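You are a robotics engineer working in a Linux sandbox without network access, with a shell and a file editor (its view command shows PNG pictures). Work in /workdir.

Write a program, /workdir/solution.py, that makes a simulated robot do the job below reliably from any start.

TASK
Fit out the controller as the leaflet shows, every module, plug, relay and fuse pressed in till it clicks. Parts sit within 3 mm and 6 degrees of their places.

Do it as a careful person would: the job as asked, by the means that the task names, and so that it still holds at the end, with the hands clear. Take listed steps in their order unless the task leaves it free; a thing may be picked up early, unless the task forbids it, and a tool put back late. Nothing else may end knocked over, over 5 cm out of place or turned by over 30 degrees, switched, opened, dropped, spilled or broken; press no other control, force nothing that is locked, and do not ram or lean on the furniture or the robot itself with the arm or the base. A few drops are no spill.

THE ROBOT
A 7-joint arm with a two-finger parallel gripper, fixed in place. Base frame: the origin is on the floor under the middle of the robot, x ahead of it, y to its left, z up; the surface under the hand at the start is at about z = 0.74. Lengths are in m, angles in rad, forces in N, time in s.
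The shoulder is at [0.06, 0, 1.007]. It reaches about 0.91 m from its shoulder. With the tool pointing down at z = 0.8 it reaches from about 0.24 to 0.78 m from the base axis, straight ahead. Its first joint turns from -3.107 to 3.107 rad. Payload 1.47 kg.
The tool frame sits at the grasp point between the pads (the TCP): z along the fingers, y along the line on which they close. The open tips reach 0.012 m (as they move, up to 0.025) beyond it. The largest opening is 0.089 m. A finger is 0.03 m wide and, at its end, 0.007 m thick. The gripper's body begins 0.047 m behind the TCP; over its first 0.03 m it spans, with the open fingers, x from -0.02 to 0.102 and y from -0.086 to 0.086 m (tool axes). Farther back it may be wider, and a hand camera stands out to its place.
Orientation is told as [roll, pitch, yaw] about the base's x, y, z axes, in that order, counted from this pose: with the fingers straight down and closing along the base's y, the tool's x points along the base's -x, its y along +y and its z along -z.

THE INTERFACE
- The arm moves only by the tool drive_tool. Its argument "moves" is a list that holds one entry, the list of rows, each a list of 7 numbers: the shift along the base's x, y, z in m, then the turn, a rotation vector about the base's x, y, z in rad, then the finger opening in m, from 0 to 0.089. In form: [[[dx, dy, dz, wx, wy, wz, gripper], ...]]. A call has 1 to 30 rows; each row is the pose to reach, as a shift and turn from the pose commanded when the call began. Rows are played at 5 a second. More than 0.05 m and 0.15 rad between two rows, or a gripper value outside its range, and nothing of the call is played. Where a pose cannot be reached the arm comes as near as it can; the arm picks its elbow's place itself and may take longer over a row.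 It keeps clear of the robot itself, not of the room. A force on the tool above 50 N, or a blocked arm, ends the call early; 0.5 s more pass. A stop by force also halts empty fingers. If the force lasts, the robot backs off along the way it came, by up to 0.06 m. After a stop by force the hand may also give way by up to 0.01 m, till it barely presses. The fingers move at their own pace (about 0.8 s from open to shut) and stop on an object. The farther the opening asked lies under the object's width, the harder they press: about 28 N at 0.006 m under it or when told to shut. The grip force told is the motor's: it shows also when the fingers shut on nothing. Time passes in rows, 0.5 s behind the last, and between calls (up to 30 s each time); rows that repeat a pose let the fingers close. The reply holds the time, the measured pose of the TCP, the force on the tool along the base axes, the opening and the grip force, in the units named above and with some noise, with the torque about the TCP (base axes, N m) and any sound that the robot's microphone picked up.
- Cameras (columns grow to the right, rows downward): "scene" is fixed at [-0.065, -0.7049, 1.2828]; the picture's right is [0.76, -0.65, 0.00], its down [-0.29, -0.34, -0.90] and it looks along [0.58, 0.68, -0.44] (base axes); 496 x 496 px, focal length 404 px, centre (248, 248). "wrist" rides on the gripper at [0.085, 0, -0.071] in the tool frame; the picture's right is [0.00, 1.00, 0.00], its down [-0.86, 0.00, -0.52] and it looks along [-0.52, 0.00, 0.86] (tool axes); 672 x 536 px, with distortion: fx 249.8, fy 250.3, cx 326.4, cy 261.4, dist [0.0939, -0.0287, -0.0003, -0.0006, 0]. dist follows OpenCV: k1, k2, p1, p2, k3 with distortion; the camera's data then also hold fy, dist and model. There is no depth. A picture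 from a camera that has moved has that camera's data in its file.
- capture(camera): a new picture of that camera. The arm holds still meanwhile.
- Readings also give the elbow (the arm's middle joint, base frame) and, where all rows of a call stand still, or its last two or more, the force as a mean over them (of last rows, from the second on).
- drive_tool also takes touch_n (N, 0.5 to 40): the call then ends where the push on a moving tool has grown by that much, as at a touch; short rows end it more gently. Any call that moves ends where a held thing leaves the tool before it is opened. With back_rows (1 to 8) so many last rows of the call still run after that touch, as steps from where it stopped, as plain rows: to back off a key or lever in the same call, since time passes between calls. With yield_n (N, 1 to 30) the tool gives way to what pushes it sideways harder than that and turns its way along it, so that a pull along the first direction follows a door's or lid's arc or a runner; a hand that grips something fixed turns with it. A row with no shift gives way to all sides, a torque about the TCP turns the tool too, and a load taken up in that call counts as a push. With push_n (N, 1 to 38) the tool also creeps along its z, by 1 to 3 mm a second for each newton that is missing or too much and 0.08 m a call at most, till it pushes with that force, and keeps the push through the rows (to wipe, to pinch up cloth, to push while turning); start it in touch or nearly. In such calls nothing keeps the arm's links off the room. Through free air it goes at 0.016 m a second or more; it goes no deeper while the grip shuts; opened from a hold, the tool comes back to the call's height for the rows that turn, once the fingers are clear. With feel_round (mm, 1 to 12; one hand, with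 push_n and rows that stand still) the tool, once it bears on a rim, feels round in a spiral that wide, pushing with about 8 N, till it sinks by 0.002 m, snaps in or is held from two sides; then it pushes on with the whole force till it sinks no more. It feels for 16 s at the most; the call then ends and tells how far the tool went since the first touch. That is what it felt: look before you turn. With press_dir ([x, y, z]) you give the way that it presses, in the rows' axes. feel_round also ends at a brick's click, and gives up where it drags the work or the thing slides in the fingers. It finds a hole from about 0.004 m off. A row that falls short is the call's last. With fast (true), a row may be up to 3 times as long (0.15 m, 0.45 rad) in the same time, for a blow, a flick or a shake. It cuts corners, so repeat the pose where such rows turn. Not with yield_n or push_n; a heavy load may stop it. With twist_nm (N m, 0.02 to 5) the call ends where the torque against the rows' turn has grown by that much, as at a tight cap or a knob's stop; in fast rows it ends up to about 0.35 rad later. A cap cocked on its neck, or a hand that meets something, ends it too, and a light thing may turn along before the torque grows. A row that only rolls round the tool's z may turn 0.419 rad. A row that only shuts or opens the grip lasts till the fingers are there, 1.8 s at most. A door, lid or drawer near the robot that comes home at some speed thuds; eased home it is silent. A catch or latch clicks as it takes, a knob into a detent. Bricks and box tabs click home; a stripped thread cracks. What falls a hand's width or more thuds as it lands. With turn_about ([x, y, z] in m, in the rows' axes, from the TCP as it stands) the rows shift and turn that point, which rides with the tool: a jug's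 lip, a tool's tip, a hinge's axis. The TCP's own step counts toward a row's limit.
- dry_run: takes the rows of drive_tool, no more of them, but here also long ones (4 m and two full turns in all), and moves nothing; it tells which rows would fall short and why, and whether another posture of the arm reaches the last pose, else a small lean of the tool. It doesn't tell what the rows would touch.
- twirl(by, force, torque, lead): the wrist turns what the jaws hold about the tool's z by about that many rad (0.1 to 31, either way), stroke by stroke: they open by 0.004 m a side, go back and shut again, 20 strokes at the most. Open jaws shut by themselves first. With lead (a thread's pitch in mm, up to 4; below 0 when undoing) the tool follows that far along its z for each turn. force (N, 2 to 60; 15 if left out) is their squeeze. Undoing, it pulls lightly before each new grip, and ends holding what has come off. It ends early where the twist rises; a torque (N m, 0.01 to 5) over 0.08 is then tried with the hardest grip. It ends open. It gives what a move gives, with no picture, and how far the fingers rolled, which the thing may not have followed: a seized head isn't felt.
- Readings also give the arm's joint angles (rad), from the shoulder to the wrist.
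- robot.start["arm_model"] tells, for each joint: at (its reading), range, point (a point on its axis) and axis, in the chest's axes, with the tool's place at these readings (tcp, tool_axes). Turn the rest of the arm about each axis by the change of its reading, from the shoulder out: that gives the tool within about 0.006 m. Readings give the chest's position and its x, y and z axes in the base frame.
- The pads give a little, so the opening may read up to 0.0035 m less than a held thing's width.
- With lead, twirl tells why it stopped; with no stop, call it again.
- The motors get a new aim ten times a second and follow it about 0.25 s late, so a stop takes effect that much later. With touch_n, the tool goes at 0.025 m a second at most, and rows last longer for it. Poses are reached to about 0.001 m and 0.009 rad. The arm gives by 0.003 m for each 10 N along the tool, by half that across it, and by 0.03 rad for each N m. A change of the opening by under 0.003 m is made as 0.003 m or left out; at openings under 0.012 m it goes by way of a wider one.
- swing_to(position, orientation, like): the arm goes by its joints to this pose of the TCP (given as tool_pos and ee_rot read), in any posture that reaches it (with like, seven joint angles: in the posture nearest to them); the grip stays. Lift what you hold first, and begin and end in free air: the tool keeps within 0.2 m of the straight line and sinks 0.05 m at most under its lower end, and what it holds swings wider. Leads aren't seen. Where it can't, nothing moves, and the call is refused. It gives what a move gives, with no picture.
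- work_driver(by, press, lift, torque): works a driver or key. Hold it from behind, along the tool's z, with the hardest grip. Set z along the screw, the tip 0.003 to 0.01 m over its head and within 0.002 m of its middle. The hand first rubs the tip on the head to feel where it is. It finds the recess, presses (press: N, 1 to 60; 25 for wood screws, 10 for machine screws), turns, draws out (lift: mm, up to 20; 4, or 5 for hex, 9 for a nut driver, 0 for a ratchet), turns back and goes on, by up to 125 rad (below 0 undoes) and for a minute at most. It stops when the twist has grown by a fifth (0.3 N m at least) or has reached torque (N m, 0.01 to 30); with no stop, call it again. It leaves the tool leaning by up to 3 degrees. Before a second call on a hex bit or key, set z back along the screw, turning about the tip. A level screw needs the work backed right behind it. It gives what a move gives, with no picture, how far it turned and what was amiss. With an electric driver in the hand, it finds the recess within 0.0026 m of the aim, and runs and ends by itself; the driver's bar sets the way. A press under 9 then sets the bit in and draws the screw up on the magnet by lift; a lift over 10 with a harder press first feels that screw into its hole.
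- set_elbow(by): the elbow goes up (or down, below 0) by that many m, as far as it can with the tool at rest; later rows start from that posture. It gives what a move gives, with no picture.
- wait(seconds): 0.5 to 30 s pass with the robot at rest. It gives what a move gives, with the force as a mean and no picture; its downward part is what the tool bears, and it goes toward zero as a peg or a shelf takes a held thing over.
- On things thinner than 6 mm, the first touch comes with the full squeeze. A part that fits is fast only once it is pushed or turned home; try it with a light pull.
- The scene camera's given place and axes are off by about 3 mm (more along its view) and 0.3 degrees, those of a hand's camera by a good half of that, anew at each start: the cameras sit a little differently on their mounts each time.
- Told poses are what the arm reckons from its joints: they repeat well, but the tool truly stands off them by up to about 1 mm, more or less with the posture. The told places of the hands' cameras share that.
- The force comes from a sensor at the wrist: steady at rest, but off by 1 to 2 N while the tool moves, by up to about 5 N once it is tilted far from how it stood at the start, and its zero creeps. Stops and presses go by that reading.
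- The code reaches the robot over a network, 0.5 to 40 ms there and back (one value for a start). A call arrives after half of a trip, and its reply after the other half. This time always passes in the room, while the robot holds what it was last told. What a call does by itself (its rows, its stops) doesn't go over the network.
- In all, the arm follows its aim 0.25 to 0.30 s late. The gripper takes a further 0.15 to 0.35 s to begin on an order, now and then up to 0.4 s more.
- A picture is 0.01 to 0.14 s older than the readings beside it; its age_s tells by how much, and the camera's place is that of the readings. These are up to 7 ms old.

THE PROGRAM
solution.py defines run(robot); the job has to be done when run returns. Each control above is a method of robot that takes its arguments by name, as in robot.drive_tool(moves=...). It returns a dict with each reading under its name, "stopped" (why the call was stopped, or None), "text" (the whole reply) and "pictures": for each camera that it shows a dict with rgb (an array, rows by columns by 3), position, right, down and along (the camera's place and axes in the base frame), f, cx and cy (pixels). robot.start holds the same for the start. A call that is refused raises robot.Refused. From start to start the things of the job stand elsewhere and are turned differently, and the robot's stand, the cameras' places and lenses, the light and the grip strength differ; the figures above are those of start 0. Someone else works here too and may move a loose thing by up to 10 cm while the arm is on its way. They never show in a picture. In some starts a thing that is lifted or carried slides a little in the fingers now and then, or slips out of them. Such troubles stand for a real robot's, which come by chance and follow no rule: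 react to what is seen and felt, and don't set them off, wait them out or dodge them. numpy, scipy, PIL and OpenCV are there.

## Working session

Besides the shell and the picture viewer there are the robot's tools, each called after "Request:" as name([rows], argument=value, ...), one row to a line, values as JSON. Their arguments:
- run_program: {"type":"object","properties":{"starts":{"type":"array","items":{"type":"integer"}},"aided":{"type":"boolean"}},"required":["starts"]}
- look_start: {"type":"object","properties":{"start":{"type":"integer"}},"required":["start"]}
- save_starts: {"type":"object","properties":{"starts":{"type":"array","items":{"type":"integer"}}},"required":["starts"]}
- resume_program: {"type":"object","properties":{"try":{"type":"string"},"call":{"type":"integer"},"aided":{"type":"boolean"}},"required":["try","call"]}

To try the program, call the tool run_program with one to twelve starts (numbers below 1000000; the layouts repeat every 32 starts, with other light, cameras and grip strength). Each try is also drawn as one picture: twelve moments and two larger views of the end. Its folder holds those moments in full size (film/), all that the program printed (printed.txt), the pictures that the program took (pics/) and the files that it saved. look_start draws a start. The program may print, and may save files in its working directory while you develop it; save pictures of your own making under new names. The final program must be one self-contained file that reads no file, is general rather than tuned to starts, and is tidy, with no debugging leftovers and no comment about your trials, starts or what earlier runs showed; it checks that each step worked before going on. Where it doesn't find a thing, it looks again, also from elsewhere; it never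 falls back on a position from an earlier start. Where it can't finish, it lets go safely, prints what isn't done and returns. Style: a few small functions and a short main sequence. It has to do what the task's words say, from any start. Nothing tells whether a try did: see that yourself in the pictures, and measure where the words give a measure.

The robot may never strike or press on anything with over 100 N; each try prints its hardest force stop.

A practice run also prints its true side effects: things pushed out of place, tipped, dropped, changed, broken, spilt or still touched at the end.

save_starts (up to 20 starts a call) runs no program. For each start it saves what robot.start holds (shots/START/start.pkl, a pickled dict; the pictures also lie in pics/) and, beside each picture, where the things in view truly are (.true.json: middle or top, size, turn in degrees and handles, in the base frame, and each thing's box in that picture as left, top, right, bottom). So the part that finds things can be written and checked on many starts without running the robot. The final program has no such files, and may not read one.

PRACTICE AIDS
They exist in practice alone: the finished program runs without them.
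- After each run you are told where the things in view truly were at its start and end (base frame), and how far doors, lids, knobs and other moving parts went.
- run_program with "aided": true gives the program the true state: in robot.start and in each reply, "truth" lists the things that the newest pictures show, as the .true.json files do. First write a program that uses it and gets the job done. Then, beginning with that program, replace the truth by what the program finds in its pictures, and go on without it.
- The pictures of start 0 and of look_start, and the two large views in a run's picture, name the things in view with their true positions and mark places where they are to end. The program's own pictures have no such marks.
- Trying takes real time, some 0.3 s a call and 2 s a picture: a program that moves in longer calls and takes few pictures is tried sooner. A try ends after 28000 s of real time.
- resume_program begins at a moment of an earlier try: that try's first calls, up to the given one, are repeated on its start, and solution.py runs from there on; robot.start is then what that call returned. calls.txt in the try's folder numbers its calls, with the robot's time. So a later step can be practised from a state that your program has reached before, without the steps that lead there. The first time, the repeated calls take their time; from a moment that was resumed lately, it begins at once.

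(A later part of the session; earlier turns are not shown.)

```bash
cd /workdir && cat src/10_model.py src/15_kit.py src/20_arm.py
```

```text
"""Fit out the controller: modules, supply plug and key, terminal plugs, relays and fuses.

The wrist camera finds the board, the leaflet and the loose parts. Each part is then picked,
measured in the hand and pushed home until it snaps. A part that has been moved or has slipped
is looked for again, and is set down in a better way first if it cannot go in as it lies.
"""
import itertools
from collections import namedtuple
from functools import cached_property, lru_cache

import cv2
import numpy as np
from scipy.optimize import least_squares
from scipy.spatial.transform import Rotation

MM = 0.001
TABLE = 0.74
UP = np.array([0.0, 0.0, 1.0])
RANDOM = np.random.default_rng(0)


class Trouble(Exception):
    """A step did not work out as planned."""


# ---------------------------------------------------------------- geometry
# A pose is a 4 x 4 matrix. Most of these functions also take stacks of poses.

Box = namedtuple("Box", "pose half")
inverse = np.linalg.inv


def pose(position=(0, 0, 0), axes=np.eye(3)):
    matrix = np.zeros(np.broadcast_shapes(np.shape(position)[:-1], np.shape(axes)[:-2]) + (4, 4))
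    matrix[..., :3, :3], matrix[..., :3, 3], matrix[..., 3, 3] = axes, position, 1
    return matrix


def turn(vector):
    return Rotation.from_rotvec(vector).as_matrix()


def turn_between(start, end):
    return Rotation.from_matrix(end[..., :3, :3] @ start[:3, :3].T).as_rotvec()


def apart(first, second):
    """The distance and the angle between two poses."""
    return length(first[:3, 3] - second[:3, 3]), length(turn_between(first, second))


def apply(frame, points):
    return np.swapaxes(frame[..., :3, :3] @ np.swapaxes(points, -1, -2) + frame[..., :3, 3:], -1, -2)


def raised(frame, height):
    return pose(UP * height) @ frame


def length(vectors):
    return np.sqrt(np.einsum("...i,...i", vectors, vectors))


def unit(vectors):
    return vectors / (length(vectors)[..., None] + 1e-12)


def heading(vectors):
    return np.arctan2(vectors[..., 1], vectors[..., 0])


def wrapped(angle):
    return (angle + np.pi) % (2 * np.pi) - np.pi


def grid(*ticks):
    return np.stack(np.meshgrid(*ticks, indexing="ij"), -1).reshape(-1, len(ticks))


def span(low, high):
    """The box between two corners given in mm."""
    low, high = np.array(low) * MM, np.array(high) * MM
    return Box(pose((low + high) / 2), np.abs(high - low) / 2)


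def collar(x, y, long, wide, foot, top):
    """The four walls of a socket for a part of that length and width, all in mm."""
    a, b, wall = long / 2 + 0.4, wide / 2 + 0.4, 2.9
    return [box for s in (-1, 1) for box in (
        span((x + s * a, y - b - wall, foot), (x + s * (a + wall), y + b + wall, top)),
        span((x - a - wall, y + s * b, foot), (x + a + wall, y + s * (b + wall), top)))]


def placed(frame, boxes):
    return [Box(frame @ box.pose, box.half) for box in boxes]


def outside(points, box):
    """How far points lie outside a box."""
    local = (points - box.pose[:3, 3]) @ box.pose[:3, :3]
    return length(np.maximum(np.abs(local) - box.half, 0))


def separation(poses, halves, box):
    """The widest gap between each of some boxes and another, over the separating axes."""
    local = inverse(box.pose) @ poses
    own = np.swapaxes(local[:, :3, :3], 1, 2)
    other = np.broadcast_to(np.eye(3), own.shape)
    crossed = np.cross(own[:, :, None], other[:, None]).reshape(-1, 9, 3)
    axes = np.concatenate([own, other, unit(crossed)], 1)
    extent = np.abs(axes) @ box.half + (np.abs(axes @ local[:, :3, :3]) * halves[:, None]).sum(-1)
    return (np.abs(axes @ local[:, :3, 3:])[..., 0] - extent).max(1)


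def clearance(frames, riding, fixed, limit=0.02):
    """For each frame, how far the boxes that ride on it stay from the fixed ones, up to a limit."""
    if not len(frames):
        return np.zeros(0)
    poses = frames[:, None] @ np.array([box.pose for box in riding])
    halves = np.array([box.half for box in riding])
    centres, radii = poses[..., :3, 3], length(halves)
    middle = centres.mean((0, 1))
    extent = (length(centres - middle) + radii).max()
    least = np.full(len(frames), limit)
    for box in fixed:
        if outside(middle, box) < extent + limit:
            at, which = np.nonzero((outside(centres, box) - radii < least[:, None]) & (least[:, None] > 0))
            if len(at):
                np.minimum.at(least, at, separation(poses[at, which], halves[which], box))
    return least


def first_hits(eye, points, boxes):
    """For each point, the share of the way from the eye to it that is free of boxes."""
    if len(points) > 12000:
        return np.concatenate([first_hits(eye, batch, boxes) for batch in np.array_split(points, 8)])
    shares = np.ones(len(points))
    centres = np.array([box.pose[:3, 3] for box in boxes]).reshape(-1, 3) - eye
    cones = length(centres) ** 2 - np.array([box.half @ box.half for box in boxes])
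    within = centres @ unit(points - eye).T > np.where(cones > 0, np.sqrt(np.abs(cones)), -np.inf)[:, None]
    for k in np.flatnonzero(within.any(1)):
        axes, half, near = boxes[k].pose[:3, :3].T, boxes[k].half[:, None], np.flatnonzero(within[k])
        origin, way = -axes @ centres[k, :, None], axes @ (points[near] - eye).T + 1e-12
        a, b = (-half - origin) / way, (half - origin) / way
        enter, leave = np.minimum(a, b).max(0), np.maximum(a, b).min(0)
        shares[near] = np.minimum(shares[near], np.where((enter < leave) & (leave > 0), enter, 1))
    return shares


def hidden(eye, points, boxes):
    return first_hits(eye, points, boxes) < 1


# ---------------------------------------------------------------- the kit and the leaflet's steps
# A part's frame is at its middle, x towards the board's rear and z up. The board's frame is on the
# table under the middle of the module row. Measures are given in mm; a seat is where a foot goes.

HALF_TURNS = pose(axes=turn(np.eye(4, 3)[::-1] * np.pi))


class Kind:
    """One sort of part: its body, what stands out from it, its marks, and the half turns that leave it alike."""

    def __init__(self, name, colour, size, depth, seats, extras=(), marks=()):
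        self.name, self.colour, self.size, self.depth = name, colour, np.array(size) * MM, depth * MM
        self.seats = [pose(np.array(seat) * MM + UP * self.size[2] / 2) for seat in seats]
        self.body, self.extras, self.marks = Box(pose(), self.size / 2), list(extras), list(marks)
        self.bulk = [self.body] + self.extras
        self.keyed = bool(extras)
        self.twins = HALF_TURNS[:1 if extras else 2 if marks else 4]

    @cached_property
    def skin(self):
        return skin_points(self)

    @cached_property
    def hull(self):
        return np.vstack([hull_points(box) for box in self.bulk])

    @cached_property
    def outline(self):
        return edge_points(self)


def module(name, colour, width, y, socket):
    side = width / 2
    walls = collar(-16, 0, *socket, 28, 35)
    marks = [("white", span((13, 2.5 - side, 28), (27, side - 2.5, 28.5))),
             (None, span((-40.5, 2.5 - side, 3), (-40, side - 2.5, 17))),
             (colour, span((-19.3 - socket[0] / 2, -3.3 - socket[1] / 2, 28),
                            (-12.7 + socket[0] / 2, 3.3 + socket[1] / 2, 35)))]
    marks += [(colour, span((x - 1, -side - 0.1, 3), (x + 1, side + 0.1, 19))) for x in range(-28, 29, 7)]
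    return Kind(name, colour, (80, width, 56), 10, [(0, y, 16)], walls + [span((40, -4, -28), (43, 4, -4))], marks)


def plug(name, colour, long, y):
    poles = np.linspace(4 - long / 2, long / 2 - 4, round(long / 7)) * 0.92
    marks = [(colour, span((x - 2, -2, 13), (x + 2, 2, 13.2))) for x in poles]
    marks += [(colour, span((x - 2, -8.1, 2), (x + 2, 8.1, 7))) for x in poles]
    return Kind(name, colour, (long, 16, 26), 7, [(-16, y, 72)], marks=marks)


def fuse(name, colour, y):
    return Kind(name, colour, (28, 14, 28), 8, [(-105, y, 18)], marks=[("print", span((-8, -4, 14), (8, 4, 14.2)))])


KEY = Kind("memory key", "purple", (22, 14, 26), 7, [(-16, 68, 72)])
RELAY = Kind("relay", "amber", (28, 22, 36), 8, [(-105, y, 18) for y in (152, 106, 60, 14, -32)],
             marks=[("white", span((-14, -11, 16), (14, 11, 18.2))), ("black", span((-14, -11, -18.2), (14, 11, -13))),
                    ("orange", span((-5, -4, 18), (5, 4, 19))), ("coil", span((-4, -11, -10), (4, 11, 8)))])
MODULES = [module("power module", "grey", 48, 136, (28, 16)), module("processor module", "black", 40, 68, (22, 14)),
           module("input module", "blue", 28, 10, (36, 16)), module("output module", "red", 28, -42, (36, 16)),
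           module("analogue module", "yellow", 28, -94, (36, 16)), module("bus module", "green", 28, -146, (36, 16))]
PLUGS = [plug("supply plug", "orange", 28, 136), KEY, plug("blue plug", "blue", 36, 10), plug("red plug", "red", 36, -42),
         plug("yellow plug", "yellow", 36, -94), plug("green plug", "green", 36, -146)]
FUSES = [fuse("1 A fuse", "brown", -80), fuse("2 A fuse", "pink", -119), fuse("4 A fuse", "teal", -158)]
ORDER = MODULES + PLUGS + [RELAY] + FUSES

SOCKETS = [(seat[:3, 3] / MM - UP * kind.size[2] / MM / 2, kind.size / MM)
           for kind in MODULES + [RELAY] + FUSES for seat in kind.seats]
BOARD = [span((-140, -183, 0), (58, 183, 3)), span((-62, -170, 0), (46, 170, 16))]
BOARD += [wall for (x, y, _), size in SOCKETS for wall in collar(x, y, *size[:2], 3, 26)]
BOARD += [span((x - 14, y - size[1] / 2, 3), (x + 14, y + size[1] / 2, z - 0.2)) for (x, y, z), size in SOCKETS[6:]]
CONTACTS = [(foot + np.outer(np.arange(count) * 4 - 2 * count + 1, (1, 0, 0))) * MM
            for foot, size in SOCKETS for count in [13 if size[0] > 50 else 4]]
LEAN = pose(axes=turn((0, np.pi / 6, 0)))
LEAFLET = placed(LEAN, [span((-3, -212.5, 0), (8, 212.5, 300))])
LEAFLET += [span((0, -212.5, 0), (220, 212.5, 6)), span((100, -150, 0), (170, 150, 180))]
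ROOM = [span((200, -900, 600), (1200, 900, TABLE / MM)), span((200, 620, 700), (1200, 900, 1500)),
        span((1050, -900, 700), (1200, 900, 1500))]


# ---------------------------------------------------------------- the hand and the arm

OPEN = 0.089
LEVEL = np.diag([-1.0, 1.0, -1.0])
CAMERA = np.array([0.085, 0.0, -0.071])
SHOULDER = np.array([0.06, 0.0, 1.007])
REACH = 0.638
PUSH = 25
PALM = [span((-22, -52, -80), (22, 52, -47)), span((-38, -52, -160), (38, 52, -80))]
WRIST = [span((-61, -25, -120), (-30, 25, -69)), span((-48, -48, -290), (48, 48, -160)), span((72, -20, -102), (116, 20, -57)),
         span((72, -20, -60), (103, 20, -47)), span((35, -11, -128), (83, 11, -82))]


def attitude(yaw, pitch):
    """Tool axes with the camera ahead along yaw and the fingers leaning ahead by pitch."""
    return Rotation.from_euler("ZY", [yaw, -pitch]).as_matrix() @ np.diag([1.0, -1.0, -1.0])


def tip_length(gap):
    """How far the fingertips reach beyond the TCP; they swing on links."""
    return np.sqrt(0.055 ** 2 - (gap / 2 - 0.009) ** 2) - 0.030


def finger_boxes(gap):
    y, tip = gap / 2 / MM, tip_length(gap) / MM
    pieces = [(15.5, 7, tip - 42, tip), (9.5, 13.5, tip - 45, tip - 12),
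              (16, 18, tip - 58, tip - 40), (12, 32, tip - 72, tip - 53), (9, 53.5 - y / 4, -85, tip - 59 - y / 4)]
    return [span((-x, side * y, top), (x, side * (y + thick), end))
            for x, thick, top, end in pieces for side in (-1, 1)]


def hand_boxes(gap):
    return finger_boxes(gap) + PALM + WRIST


def stretch(tools):
    """The distance from the shoulder to the wrist; the arm is straight at 0.649."""
    flange = tools[..., :3, 3] - 0.247 * tools[..., :3, 2] - SHOULDER
    along = (flange * tools[..., :3, 2]).sum(-1)
    return np.hypot(along, np.sqrt((flange ** 2).sum(-1) - along ** 2) - 0.076)


def twist(tools):
    """How far the hand is turned from having its camera on the far side."""
    bearing = heading(tools[..., :3, 3] - 0.247 * tools[..., :3, 2] - SHOULDER)
    return wrapped(bearing - heading(tools[..., :3, 1]) - np.pi / 2)


class Kinematics:
    """The arm's joints, as told at the start."""

    def __init__(self, start):
        model, chest = start["arm_model"], np.array(start["chest position"])
        self.at, self.range = np.array(model["at"]), np.array(model["range"])
        self.points, self.axes = np.array(model["point"]) + chest, unit(np.array(model["axis"]))
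        self.tool = pose(np.array(model["tcp"]) + chest,
                         Rotation.from_matrix(np.transpose(model["tool_axes"])).as_matrix())

    def forward(self, joints):
        """The tool's pose and its Jacobian."""
        spins = turn(self.axes * (joints - self.at)[:, None])
        links = pose(self.points - (spins @ self.points[..., None])[..., 0], spins)
        frames = np.array(list(itertools.accumulate(links, np.matmul)))
        tool = frames[-1] @ self.tool
        axes = (frames[:, :3, :3] @ self.axes[..., None])[..., 0]
        levers = tool[:3, 3] - apply(frames, self.points[:, None])[:, 0]
        return tool, np.vstack([np.cross(axes, levers).T, axes.T])

    def solve(self, goal, joints=None):
        """Joints for a tool pose, near those given or else with the elbow up; None if there are none."""
        if stretch(goal) > REACH + 0.005:
            return None
        margin = 0.15 if joints is None else 0.03
        if joints is None:
            bearing = heading(goal[:3, 3] - 0.247 * goal[:3, 2] - SHOULDER)
            joints = np.array([bearing, 0.2, 0, 1.6, 0, 1.2, twist(goal)])
        ease = np.array([1, 1, 0.3, 1, 0.6, 1, 1])
        for _ in range(60):
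            tool, jacobian = self.forward(joints)
            error = np.r_[goal[:3, 3] - tool[:3, 3], turn_between(tool, goal)]
            if np.abs(error).max() < 3e-4:
                inside = (joints > self.range[:, 0] + margin) & (joints < self.range[:, 1] - margin)
                return joints if inside.all() else None
            jacobian = jacobian * ease
            step = ease * (jacobian.T @ np.linalg.solve(jacobian @ jacobian.T + 1e-4 * np.eye(6), error))
            joints = joints + step * min(1, 0.3 / np.abs(step).max())
        return None

    def sweep(self, first, last):
        """The tool's poses along a swing between two sets of joints."""
        count = int(np.abs(last - first)[:6].max() / 0.025 + abs(last - first)[6] / 0.1) + 2
        return np.array([self.forward(joints)[0] for joints in np.linspace(first, last, count)])


class Arm:
    """Moves the tool to poses of the base frame and keeps the newest readings."""

    def __init__(self, robot):
        self.robot, self.kinematics = robot, Kinematics(robot.start)
        self.opening, self.snaps = min(OPEN, robot.start["finger_gap"]), 0
        self.note(robot.start)
        self.aim = self.tool

    def note(self, reply):
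        self.tool = pose(reply["tool_pos"], Rotation.from_euler("xyz", reply["ee_rot"]).as_matrix() @ LEVEL)
        self.joints, self.force = np.array(reply["joint angles"]), np.array(reply["force"])
        self.gap, self.stopped = reply["finger_gap"], reply["stopped"]
        self.snaps += any(line.startswith("heard") and ("snap" in line or "click" in line)
                          for line in reply["text"].splitlines())

    def play(self, rows, **options):
        rows = [[float(value) for value in row] + [self.opening] for row in rows]
        self.note(self.robot.drive_tool(moves=[rows], **options))

    def settle(self, goal, slack=0.003):
        distance, angle = apart(self.tool, goal)
        arrived = distance < slack and angle < 10 * slack and not self.stopped
        self.aim = goal if arrived else self.tool
        return arrived

    def drive(self, goal, step=0.03, **options):
        """Go straight to a pose; tell whether the tool got there."""
        for _ in range(2):
            way = np.r_[goal[:3, 3] - self.tool[:3, 3], turn_between(self.aim, goal)]
            count = min(int(max(length(way[:3]) / step, length(way[3:]) / 0.12)) + 1, 29)
            self.play([way * k / count for k in range(1, count + 1)] + [way], **options)
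            if self.settle(goal) or self.stopped:
                break
        return self.aim is goal

    def touch(self, goal):
        """Go gently towards a pose until something is touched."""
        self.drive(goal, 0.002, touch_n=3)

    def swing(self, goal, joints):
        """Go to a pose by the joints; tell whether the tool got there."""
        angles = Rotation.from_matrix(goal[:3, :3] @ LEVEL).as_euler("xyz")
        self.note(self.robot.swing_to(position=goal[:3, 3].tolist(), orientation=angles.tolist(), like=joints.tolist()))
        return self.settle(goal, 0.025)

    def set_fingers(self, opening):
        self.opening = float(np.clip(opening, 0, OPEN))
        self.play([np.zeros(6)])

    def rest(self):
        self.note(self.robot.wait(seconds=0.5))

    def press(self, slant=0.0, **options):
        """Bear down firmly, then ease off; a slant towards the base offsets the way in which the arm gives."""
        way = (-UP - slant * unit(self.tool[:3, 3] * (1, 1, 0))).tolist()
        self.play([np.zeros(6)] * 8, push_n=PUSH, press_dir=way, **options)
        if self.force[2] > 6:
            self.play([np.zeros(6)] * 5, push_n=2, press_dir=way)
        self.aim = self.tool
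```

```bash
cd /workdir && cat src/30_vision.py src/35_fit.py
```

```text
# ---------------------------------------------------------------- pictures

TABLE_TINT = np.array([1.045, 1.0, 0.9], np.float32)
HUES = {"red": (3, 11, 0.35), "orange": (20, 10, 0.42), "brown": (20, 13, 0.3), "yellow": (45, 11, 0.4),
        "green": (127, 27, 0.28), "teal": (174, 20, 0.28), "blue": (219, 15, 0.35), "purple": (268, 22, 0.28),
        "pink": (346, 20, 0.25), "coil": (18, 11, 0.4)}


def ramp(values, low, high):
    return np.clip((values - low) / (high - low), 0, 1)


def blur(image, sigma):
    return cv2.GaussianBlur(image, (0, 0), sigma)


def sample(image, pixels):
    """The image's values at pixel positions, 0 outside it."""
    flat = pixels.reshape(-1, 2).astype(np.float32)
    padded = np.resize(flat, (len(flat) // 1024 + 1, 1024, 2))
    values = cv2.remap(image, padded, None, cv2.INTER_LINEAR)
    return values.reshape((-1,) + image.shape[2:])[:len(flat)].reshape(pixels.shape[:-1] + image.shape[2:])


def told_pose(picture):
    axes = Rotation.from_matrix(np.transpose([picture["right"], picture["down"], picture["along"]]))
    return pose(picture["position"], axes.as_matrix())


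class Eye:
    """The wrist camera: how it sits on its mount, and the table's colour in its pictures."""

    def __init__(self, picture, tool):
        self.lens = np.array([[picture["f"], 0, picture["cx"]], [0, picture["fy"], picture["cy"]], [0, 0, 1]])
        self.distortion, self.shape = np.array(picture["dist"], float), picture["rgb"].shape[:2]
        self.coarse = grid(np.arange(0.5, self.shape[0], 2), np.arange(0.5, self.shape[1], 2))[:, ::-1]
        plane = cv2.undistortPoints(self.coarse[:, None].copy(), self.lens, self.distortion)[:, 0]
        self.rays = unit(np.c_[plane, np.ones(len(plane))])
        self.to_tool, self.mount, self.table = inverse(told_pose(picture)) @ tool, pose(), None

    def project(self, points):
        """Pixels of points given in the camera's frame."""
        depth = np.maximum(points[..., 2], 1e-3)
        x, y = points[..., 0] / depth, points[..., 1] / depth
        k1, k2, p1, p2, k3 = self.distortion
        r2 = np.minimum(x * x + y * y, 3.0)
        gain = 1 + r2 * (k1 + r2 * (k2 + r2 * k3)) + 2 * (p1 * y + p2 * x) * (r2 < 3)
        return np.stack([self.lens[0, 0] * (x * gain + p2 * r2) + self.lens[0, 2],
                         self.lens[1, 1] * (y * gain + p1 * r2) + self.lens[1, 2]], -1)

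    def spread(self, coarse):
        """A picture-sized map from values on the coarse rays."""
        return cv2.resize(coarse.astype(np.float32).reshape(self.shape[0] // 2, -1), self.shape[::-1])


class View:
    """One picture, with the maps that are drawn from it."""

    def __init__(self, eye, picture, gap):
        self.eye, self.rgb, self.told = eye, picture["rgb"], told_pose(picture)
        self.tool = self.told @ eye.to_tool
        self.hand = placed(self.tool, finger_boxes(gap) + PALM)

    @property
    def image(self):
        return self.rgb.astype(np.float32)

    @property
    def camera(self):
        return self.told @ self.eye.mount

    def project(self, points):
        return self.eye.project(apply(inverse(self.camera), points))

    def covered(self, boxes, margin=0.002):
        """The pixels on which any of these boxes show."""
        far = apply(self.camera, self.eye.rays)
        return self.eye.spread(hidden(self.camera[:3, 3], far, [Box(b.pose, b.half + margin) for b in boxes]))

    @cached_property
    def open(self):
        """The pixels that the hand leaves free."""
        return 1 - self.covered(self.hand)

    @property
    def on_table(self):
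        rays = self.eye.rays @ self.camera[:3, :3].T
        hits = self.camera[:3, 3] + rays * (TABLE - self.camera[2, 3]) / np.minimum(rays[:, 2:], -1e-3)
        return self.eye.spread((np.abs(hits[:, 0] - 0.62) < 0.39) & (np.abs(hits[:, 1] + 0.01) < 0.61))

    @cached_property
    def tones(self):
        """Hue, saturation, brightness against the table nearby, and how much bluer than the table."""
        image = blur(self.image, 0.8) / self.eye.table
        logs = np.log(image + 0.04)
        blueness = logs[..., 2] - (logs[..., 0] + logs[..., 1]) / 2
        bare = (np.abs(blueness) < 0.06) * (np.abs(logs[..., 0] - logs[..., 1]) < 0.05) * self.open * self.on_table
        total, count = (blur(cv2.resize(m, None, fx=1 / 8, fy=1 / 8, interpolation=cv2.INTER_AREA), 6)
                        for m in (bare * image[..., 1], bare))
        light = cv2.resize((total + 0.008) / (count + 0.01), self.eye.shape[::-1])
        hue, saturation, value = cv2.split(cv2.cvtColor(image * TABLE_TINT, cv2.COLOR_RGB2HSV))
        return np.float16([hue, saturation, value / light, blueness])

    def colour(self, name):
        """For each pixel, from -1 to 1, how surely it has that colour."""
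        return (colour_evidence(name, *np.float32(self.tones)) * self.open).astype(np.float32)

    @cached_property
    def gold(self):
        """How much each pixel looks like a thin, warm stripe."""
        image = self.image / self.eye.table * TABLE_TINT
        warmth = np.sqrt(np.maximum(image[..., :2].mean(-1) - image[..., 2], 0) + 0.02)
        return cv2.morphologyEx(warmth, cv2.MORPH_TOPHAT, np.ones((17, 17))) * self.open

    @cached_property
    def slopes(self):
        """The picture's structure tensor, scaled so that faint and strong edges weigh much alike."""
        image = blur(np.sqrt(self.image + 4), 0.7)
        dx, dy = (cv2.Sobel(image, cv2.CV_32F, *order, scale=1 / 8) for order in ((1, 0), (0, 1)))
        tensor = np.stack([(dx * dx).sum(-1), 2 * (dx * dy).sum(-1), (dy * dy).sum(-1)], -1)
        strength = np.sqrt(tensor[..., 0] + tensor[..., 2])
        peak = blur(cv2.dilate(strength, np.ones((5, 5))), 1.2)
        tensor /= (peak + 2 * np.median(strength) + 0.12)[..., None] ** 2
        return np.int16(np.dstack([tensor, np.ones_like(peak)]) * 4096)

    def slopes_at(self, pixels):
        """The tensor's three terms at some pixels, and whether these lie within the picture."""
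        return sample(self.slopes, pixels) / np.float32(4096)


def colour_evidence(name, hue, saturation, value, blueness):
    neutral = ramp(blueness, 0.04, 0.09) * ramp(saturation, 0.32, 0.22)
    if name == "white":
        bright = blur(cv2.dilate(value, np.ones((3, 3))), 1)
        return neutral * (1 + ramp(bright, 0.5, 0.9)) - 1
    if name == "paper":
        return (2 * ramp(blueness, 0.03, 0.08) - 1) * ramp(saturation, 0.5, 0.35)
    if name == "print":
        pale = np.log(value * (1 - saturation) + 0.05)
        return 1.5 * blur(ramp(cv2.morphologyEx(pale, cv2.MORPH_TOPHAT, np.ones((9, 9))), 0.15, 0.4), 2) - 0.2
    if name == "grey":
        against = np.maximum(ramp(saturation, 0.25, 0.4), ramp(value, 0.7, 0.9) * (1 - neutral))
        return neutral * ramp(value, 1.1, 0.9) * ramp(value, 0.3, 0.55) - against
    if name == "black":
        dark = ramp(value, 0.6, 0.35) * ramp(saturation * value, 0.16, 0.09)
        return np.maximum(2 * dark, 1.4 * neutral * ramp(value, 0.95, 0.75)) - 1
    if name == "amber":
        tinted = ramp(saturation, 0.25, 0.4) * ramp(np.abs(hue - 38), 28, 18)
        return 0.5 * np.maximum(tinted, 0.5 * ramp(value, 0.7, 0.4)) - 0.5 * ramp(value, 0.75, 0.95) * (1 - tinted)
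    middle, width, least = HUES[name]
    match = ramp(np.abs((hue - middle + 180) % 360 - 180), width + 3, width - 3)
    match *= ramp(saturation, least - 0.08, least + 0.08)
    if name == "coil":
        return 2.5 * match * ramp(value, 0.12, 0.3) - 0.3
    if name in ("orange", "brown"):
        match *= ramp(value, 0.3, 0.6) if name == "orange" else ramp(value, 1.1, 0.8)
    if name == "pink":
        match *= ramp(saturation, 0.62, 0.52)
    return (match - (1 - match) * (1 - 0.7 * neutral)) * ramp(value, 0.08, 0.25)


# ---------------------------------------------------------------- fitting poses to pictures

FACES = [turn(np.array(vector) * np.pi / 2) for vector in
         [(0, 0, 0), (1, 0, 0), (-1, 0, 0), (0, 1, 0), (0, -1, 0), (2, 0, 0)]]
NEUTRAL = ("white", "grey", "black", "amber")
TALLY = np.float32([[1, 1], [-1, 1]]) / 255


def skin_points(kind):
    """Points spread over a part's faces, their normals scaled by their share, and their colours."""
    step, points, normals = np.sqrt(kind.size @ np.roll(kind.size, 1)) / 10, [], []
    for axis, side in itertools.product(range(3), (-1, 1)):
        counts = np.maximum(np.round(kind.size / step), 1)
        ticks = [(np.arange(n) + 0.5) / n - 0.5 for n in counts]
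        ticks[axis] = [side / 2]
        face = grid(*ticks) * kind.size
        points.append(face)
        normals.append(np.tile(np.eye(3)[axis] * side / kind.size[axis] / len(face), (len(face), 1)))
    points, normals = np.vstack(points), np.vstack(normals)
    colours = np.full(len(points), kind.colour, object)
    for colour, box in kind.marks:
        colours[outside(points, box) < 0.05 * MM] = colour
    points[colours == "coil", 1] *= 0.35
    return points, normals * 4 / np.abs(normals).sum(), colours


def hull_points(box):
    """Points that lie 1 mm under a box's faces."""
    ticks = grid(*[np.linspace(-1, 1, int(half / 0.002) + 1) for half in box.half])
    return apply(box.pose, ticks[np.abs(ticks).max(1) == 1] * (box.half - MM))


def edge_points(kind):
    """Points on the edges of a part and of its marks, with tangents and the normals of the faces that meet."""
    step, rows = kind.size.sum() / 30, []
    for k, box in enumerate([Box(pose(), kind.size / 2 - 0.3 * MM)] + [box for _, box in kind.marks]):
        for axis, first, second in itertools.product(range(3), (-1, 1), (-1, 1)):
            along, one, two = np.eye(3)[axis], np.eye(3)[axis - 1] * first, np.eye(3)[axis - 2] * second
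            count = round(2 * box.half[axis] / step / (1 if k == 0 else 1.5))
            for share in (np.arange(count) + 0.5) / count * 2 - 1:
                point = box.pose[:3, 3] + (along * share + one + two) * box.half
                excess = np.abs(point) - kind.size / 2
                host = np.sign(point) * (excess == excess.max())
                if k == 0 or excess.max() > 0.05 * MM:
                    rows.append((point, along, one, two) if k == 0 else (point, along, unit(host), unit(host)))
    return np.transpose(rows, (1, 0, 2))


def facing(local, points, normals):
    """How squarely faces turn to the camera, for each pose of a part in the camera's frame."""
    eyes = -(local[:, None, :3, 3] @ local[:, :3, :3])[:, 0]
    return (eyes @ normals.T - (points * normals).sum(1)) / length(eyes)[:, None]


def colour_votes(kind, frames, view, maps):
    """For each pose, how far the colours agree with it, and how much of the part could be seen."""
    local, votes = inverse(view.camera) @ frames, np.zeros((len(frames), 2))
    for colour, image in maps.items():
        points, normals = (values[kind.skin[2] == colour] for values in kind.skin[:2])
        weights = np.maximum(facing(local, points, normals), 0)
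        votes += (weights[:, None] @ sample(image, view.eye.project(apply(local, points))))[:, 0]
    return votes @ TALLY


def edge_votes(kind, frames, view, blockers):
    """For each pose, how well the picture's edges lie on the part's, and how many could be seen."""
    free = ~hidden(view.camera[:3, 3], apply(frames[0], kind.outline[0]), blockers)
    points, tangents, ones, twos = kind.outline[:, free]
    local = inverse(view.camera) @ frames
    squarely = np.maximum(facing(local, points, ones), facing(local, points, twos))
    weights = ramp(squarely, 0.15, 0.35) / (0.4 * len(free))
    expected = np.where((ones == twos).all(1), 0.25, 0.5)
    moments = np.cross(local[:, :3, 3:], local[:, :3, :3], axis=1)
    x, y = np.swapaxes(local[:, :2, :3] @ np.cross(points, tangents).T + moments[:, :2] @ tangents.T, 0, 1)
    xx, xy, yy, inside = np.moveaxis(view.slopes_at(view.eye.project(apply(local, points))), -1, 0)
    strength = np.sqrt(np.abs(xx * x * x + xy * x * y + yy * y * y) / (x * x + y * y + 1e-12))
    return np.stack([(weights * (2 * strength - expected * inside)).sum(1), (weights * inside).sum(1)], -1)


def climb(score, frame, spread, count=100, rounds=8, stiffness=0.0):
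    """The best pose near a frame, by breeding trials within a spread of shifts and turns in its axes."""
    steps = RANDOM.normal(size=(count, 6)) * (np.arange(count) > 0)[:, None]
    for _ in range(rounds):
        frames = frame @ pose(steps[:, :3] * spread[:3], turn(steps[:, 3:] * spread[3:]))
        values = score(frames) - stiffness * (steps ** 2 * (spread > 0)).sum(1)
        order = np.argsort(-values)[:count // 7]
        a, b, c = steps[order[RANDOM.integers(len(order), size=(3, count - len(order)))]]
        mixed = a + (b - c) * RANDOM.uniform(0.1, 0.8, (len(a), 1)) * RANDOM.uniform(0.5, 1.5, a.shape)
        steps = np.vstack([steps[order], mixed])
    return values[order[0]], frames[order[0]]


def freedom(axis, shift, spin):
    """The spread of a part that is flat against something across one of its axes."""
    held = np.eye(3)[axis]
    return np.r_[shift * (1 - held), spin * held]


def resting(kind, spot, axes):
    """The pose of a part that lies on the table at a spot with those axes."""
    corners = np.vstack([apply(box.pose, grid(*np.outer(box.half, (-1, 1)))) for box in kind.bulk])
    return pose((spot[0], spot[1], TABLE - (corners @ axes[2]).min()), axes)


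class Match:
    """Tells how well poses of a part agree with some pictures, given what else stands there."""

    def __init__(self, kind, views, parts, board=(), leaflet=()):
        self.kind, self.views, self.solids = kind, views, list(parts) + list(board) + list(leaflet)
        self.parts, self.board, self.leaflet, self.used, self.cache = parts, board, leaflet, views, {}

    def maps(self, view):
        """For each of the part's colours, the votes for it and against it in what nothing else explains."""
        if view not in self.cache:
            free = view.open * (1 - view.covered(self.parts, MM)) * 127.5
            own = view.on_table * (1 - 0.6 * view.covered(self.leaflet))
            plain = np.minimum(own, 1 - 0.6 * view.covered(self.board[:2], 5 * MM))
            self.cache[view] = {}
            for name in set(self.kind.skin[2]) - {None}:
                evidence = np.clip(view.colour(name), -1, plain if name in NEUTRAL else own)
                self.cache[view][name] = np.uint8(np.dstack([free * (1 + evidence), free * (1 - evidence)]) + 0.5)
        return self.cache[view]

    def focus(self, spot, most=4):
        """Keep to the pictures that show a spot best."""
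        worth = [sample(view.open, view.project(spot + grid(*[(-0.015, 0.015)] * 3))).mean() ** 2
                 / length(view.camera[:3, 3] - spot) for view in self.views]
        self.used = [self.views[k] for k in np.argsort(worth)[::-1][:most] if worth[k] > 0.1]
        self.corner, ticks = np.r_[spot[:2] - 0.1, TABLE], np.arange(200) * MM
        ground = self.corner + grid(ticks, ticks, [0])
        self.relief = np.float32(10 - 10 * first_hits(ground.mean(0) + UP * 10, ground, self.solids)).reshape(200, 200).T

    def drop(self, frames):
        """Poses near the spot in focus, moved up or down until the part rests on what is under it."""
        points = apply(frames, self.kind.hull) - self.corner
        return raised(frames, MM - (points[..., 2] - sample(self.relief, points[..., :2] / MM)).min(-1)[..., None])

    def colours(self, frames):
        return sum((colour_votes(self.kind, frames, view, self.maps(view)) for view in self.used), np.zeros((len(frames), 2)))

    def edges(self, frames):
        return sum((edge_votes(self.kind, frames, view, view.hand + self.solids) for view in self.used), np.zeros((len(frames), 2)))

    def both(self, frames):
        return (self.colours(frames) + self.edges(frames))[:, 0]

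    def quality(self, frame):
        """From 0 to about 1: how well a pose fits by its colours and by its edges."""
        return np.array([votes[0, 0] / (votes[0, 1] + 0.1)
                         for votes in (self.colours(frame[None]), self.edges(frame[None]))])

    def worth(self, frame):
        return np.sqrt(np.prod(np.maximum(self.quality(frame), 0)))

    def refine(self, frame):
        """The best pose close to one at which the part is thought to lie."""
        axis = np.abs(frame[2, :3]).argmax()
        spread = freedom(axis, 0.002, 0.06) + np.eye(6)[axis] * 0.4 * MM
        if abs(frame[2, axis]) < 0.999:
            spread = np.repeat([0.0015, 0.04], 3)
        frame = climb(self.both, frame, spread, 84, 8, 0.004)[1]
        return climb(lambda frames: self.edges(frames)[:, 0], frame, spread / 3, 56, 6, 0.004)[1]


def likely_spots(match, region):
    """The places in a region at which the pictures show most of a part's colours, off the board and on it."""
    kind, ground = match.kind, region * (1, 1, 0) + UP * TABLE
    on_board, in_front = outside(ground, match.board[0]) < 0.02, outside(ground, match.leaflet[1]) > 0
    for names in [("white", "coil", "black"), ("coil",), ("amber",)] if kind is RELAY else [(kind.colour,)]:
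        maps = (np.max([match.maps(view)[name] @ TALLY for name in names], 0) for view in match.views)
        evidence, count = sum(sample(blur(np.maximum(image, -0.3), 220 * kind.size.min()), view.project(region))
                              for view, image in zip(match.views, maps)).T
        votes = in_front * evidence / (count + 1) - (region[:, 2] - TABLE)
        for zone in (~on_board, on_board, ~on_board) * 3:
            best = np.argmax(votes * zone)
            if votes[best] * zone[best] > 0:
                yield region[best]
                votes[length((region - region[best])[:, :2]) < 0.6 * kind.size.max() + 0.005] = -9


def settled_at(match, spot, tilt):
    """The best of the ways in which a part could rest near a spot, flat or with some tilt: (value, pose)."""
    kind, effort, rough, fine = match.kind, 2 if tilt else 1, [], []

    def search(votes, frame, shift, spin, tilt, count):
        upward = np.abs(frame[2, :3]).argmax()
        spread = freedom(upward, shift, spin) + np.r_[0, 0, 0, 1 - np.eye(3)[upward]] * tilt
        value, frame = climb(lambda frames: votes(match.drop(frames)), frame, spread, count * effort, 7 * effort)
        return value, match.drop(frame)

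    for face in FACES:
        rough.append(search(lambda frames: match.colours(frames)[:, 0], pose(spot, face), 0.2 * kind.size.max(), 2.0, tilt, 126))
    rough.sort(key=lambda entry: -entry[0])
    for value, frame in rough[:4]:
        if value >= rough[0][0] - 0.25 * abs(rough[0][0]):
            for half in HALF_TURNS if tilt else (pose(), pose(axes=turn(frame[2, :3] * np.pi))):
                value, twin = search(match.both, frame @ half, 0.0015, 0.08, tilt / 5, 56)
                fine.append((value + 0.03 * abs(value) * (twin[2, 2] > 0.5), twin))
    return max(fine, key=lambda entry: entry[0])


def find_part(match, region, guess=None):
    """How well and at what pose the pictures best show a part in a region."""
    found = [(0, None, None)]
    for spot in likely_spots(match, region):
        match.focus(spot)
        frame = settled_at(match, spot, 0)[1]
        found.append((match.worth(frame), frame, spot))
        if found[-1][0] > 0.48 and clearance(frame[None], match.kind.bulk, match.solids)[0] > 0.003:
            return found[-1][:2]
    for _, _, spot in sorted(found[1:], key=lambda entry: -entry[0])[:2]:
        match.focus(spot)
        frame = match.refine(settled_at(match, spot, 0.5)[1])
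        found.append((match.worth(frame) - 0.03, frame, spot))
    if guess is not None:
        match.focus(guess[:3, 3])
        frame = match.refine(guess)
        found.append((match.worth(frame) - 0.03, frame, None))
    return max(found, key=lambda entry: entry[0])[:2]


def find_held(match, frame, axis):
    """The pose in the hand of a part that the fingers have just shut on; None if it is not where it was."""
    tool, shifts = match.views[0].tool, np.arange(-100, 101) * 0.25 * MM
    held = inverse(tool) @ frame
    square = turn(np.cross(held[:3, axis] * np.sign(held[1, axis]), (0, 1, 0)))
    held = pose(held[:3, 3] * (1, 0, 1), square @ held[:3, :3])
    frames = pose(np.outer(shifts, unit(np.cross(UP, tool[:3, 1])))) @ tool @ held
    best = np.argmax(match.both(frames) - 0.12 * np.tanh(np.abs(shifts) / 0.003))
    return inverse(tool) @ frames[best] if abs(shifts[best]) < 0.005 else None


def follow_slide(kind, held, axis, before, now):
    """The pose in the hand at which a part looks as it did in an earlier picture."""
    frame = before.tool @ held
    points = np.clip(RANDOM.uniform(-0.62, 0.62, (6000, 3)), -0.5, 0.5) * kind.size
    points = points[~hidden(before.camera[:3, 3], apply(frame, points * 1.01), before.hand + placed(frame, kind.bulk))]
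    looks = before.slopes_at(before.project(apply(frame, points)))
    points, looks = points[looks[:, 3] == 1], looks[looks[:, 3] == 1, :3] * (1, 0.5, 1)

    def likeness(frames):
        seen = now.slopes_at(now.project(apply(now.tool @ frames, points)))[..., :3] * (1, 0.5, 1)
        return 2 * (seen * looks).sum((1, 2)) / ((seen ** 2).sum((1, 2)) + (looks ** 2).sum())

    def both(frames):
        return likeness(frames) + match.both(now.tool @ frames)

    spread = freedom(axis, 1.2 * MM + 3 * MM * np.abs(frame[2, :3]), 0.025) + np.eye(6)[axis] * 0.15 * MM
    value, near = climb(likeness, held, spread, 280, 12, 0.012)
    if value > 0.6:
        return near
    match, lower = Match(kind, [now], []), inverse(before.tool) @ raised(frame, -0.008)
    value, far = climb(both, lower, spread * np.repeat([2, 6], 3), 560, 16, 0.01)
    return far if value > both(near[None])[0] + 0.2 else near


def find_board(view):
    """The pose at which the board's rows of contacts lie best on the picture's, and how well they do."""
    rows = np.vstack([row[[0, len(row) // 2, -1]] for row in CONTACTS])
    points = np.stack([rows + (0, side, 0) for side in (0, -0.012, 0.012)])

    def score(frames, image):
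        on, left, right = np.moveaxis(sample(image, view.project(apply(frames[:, None], points))), 1, 0)
        return np.tanh((on - np.maximum(left, right)) / 0.1).mean(1)

    x, y, yaw = grid(np.arange(0.45, 0.85, 0.012), np.arange(-0.2, 0.2, 0.005), np.arange(-8, 9) * 0.05).T
    frames = pose(np.c_[x, y, np.full(len(x), TABLE)], turn(np.outer(yaw, UP)))
    soft, sharp = blur(view.gold, 3), blur(view.gold, 1.5)
    values = np.concatenate([score(batch, soft) for batch in np.array_split(frames, 20)])
    return max((climb(lambda frames: score(frames, sharp), frame, freedom(2, 0.004, 0.02))
                for frame in frames[np.argsort(-values)[:5]]), key=lambda entry: entry[0])


def sight_contacts(view, board):
    """For each row of contacts that a picture shows in full: its middle on the board, and its pixel."""
    blockers, step = view.hand + placed(board, BOARD[2:]), 0.2 * MM
    for row in CONTACTS:
        middle, reach = row.mean(0), row[-1, 0] - row[:, 0].mean() + 4 * MM
        ends = apply(board, row[[0, -1]] + grid((-MM, MM), (-5 * MM, 5 * MM), [0])[:, None]).reshape(-1, 3)
        if hidden(view.camera[:3, 3], ends, blockers).any() or sample(view.open, view.project(ends)).min() < 1:
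            continue
        along, across = np.arange(-reach - 7 * MM, reach + 7 * MM, step), np.arange(-70, 71) * step
        patch = sample(view.gold, view.project(apply(board, middle + grid(along, across, [0]))))
        stripes = np.outer(np.abs(along[:, None] + middle[0] - row[:, 0]).min(1) < MM, np.abs(across) < 4.5 * MM)
        scores = cv2.matchTemplate(patch.reshape(stripes.shape), blur(stripes.astype(np.float32), 3)[35:-35, 35:-35],
                                   cv2.TM_CCOEFF_NORMED)
        if scores.max() > 0.65 and length(view.camera[:3, 3] - ends[0]) < 0.26:
            shift = (np.array(np.unravel_index(scores.argmax(), scores.shape)) - 35) * step
            yield middle, view.project(apply(board, (middle + np.r_[shift, 0])[None]))[0]


def calibrate(eye, views, board):
    """Fit the board's pose and the camera's mount together to the contacts. Returns the board's pose."""
    sightings = [(view, *sighting) for view in views for sighting in sight_contacts(view, board)]
    if len(sightings) < 12:
        raise Trouble("the board's contacts are not seen well")
    doubt = np.array([10, 10, 0.5, 30, 2, 2, 2, 4, 4, 4]) * MM

    def misfit(unknowns):
        change = unknowns * doubt
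        eye.mount, frame = pose(change[4:7], turn(change[7:])), board @ pose(change[:3], turn(UP * change[3]))
        errors = [view.project(apply(frame, point[None]))[0] - pixel for view, point, pixel in sightings]
        return np.r_[np.ravel(errors) / 0.4, unknowns], frame

    best = least_squares(lambda unknowns: misfit(unknowns)[0], np.zeros(10), loss="cauchy", f_scale=2)
    return misfit(best.x)[1]


def find_leaflet(views, board):
    """The pose of the leaflet's foot at which its rim parts paper from table best, and how well it does."""
    rim = np.vstack([grid([0], np.linspace(-0.2, 0.2, 24), [0]), grid([0], (-0.21, 0.21), np.linspace(0.01, 0.2, 14))])
    inward = np.where(rim[:, 2:] == 0, UP, -np.sign(rim) * (0, 1, 0))
    masks = [view.open * (1 - view.covered(placed(board, BOARD))) for view in views]
    maps = [np.dstack([view.colour("paper") * mask, mask]) for view, mask in zip(views, masks)]

    def contrast(frames, step):
        points = apply((frames @ LEAN)[:, None], np.stack([rim + inward * step, rim - inward * step]))
        seen = np.array([sample(image, view.project(points)) for view, image in zip(views, maps)])
        inner, outer = seen[:, :, 0], seen[:, :, 1]
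        return (inner[..., 0] * outer[..., 1] - outer[..., 0] * inner[..., 1]).sum((0, 2)) / (2 * len(rim))

    offsets = grid(np.arange(0.07, 0.26, 0.01), np.arange(-0.2, 0.2, 0.01), [0], np.arange(-3, 4) * 0.07)
    frames = board @ pose(offsets[:, :3], turn(offsets[:, 3:] * UP))
    frame = frames[np.argmax(contrast(frames, 0.012))]
    for step in (0.006, 0.003):
        value, frame = climb(lambda frames: contrast(frames, step), frame, freedom(2, step, 4 * step))
    return value, frame
```

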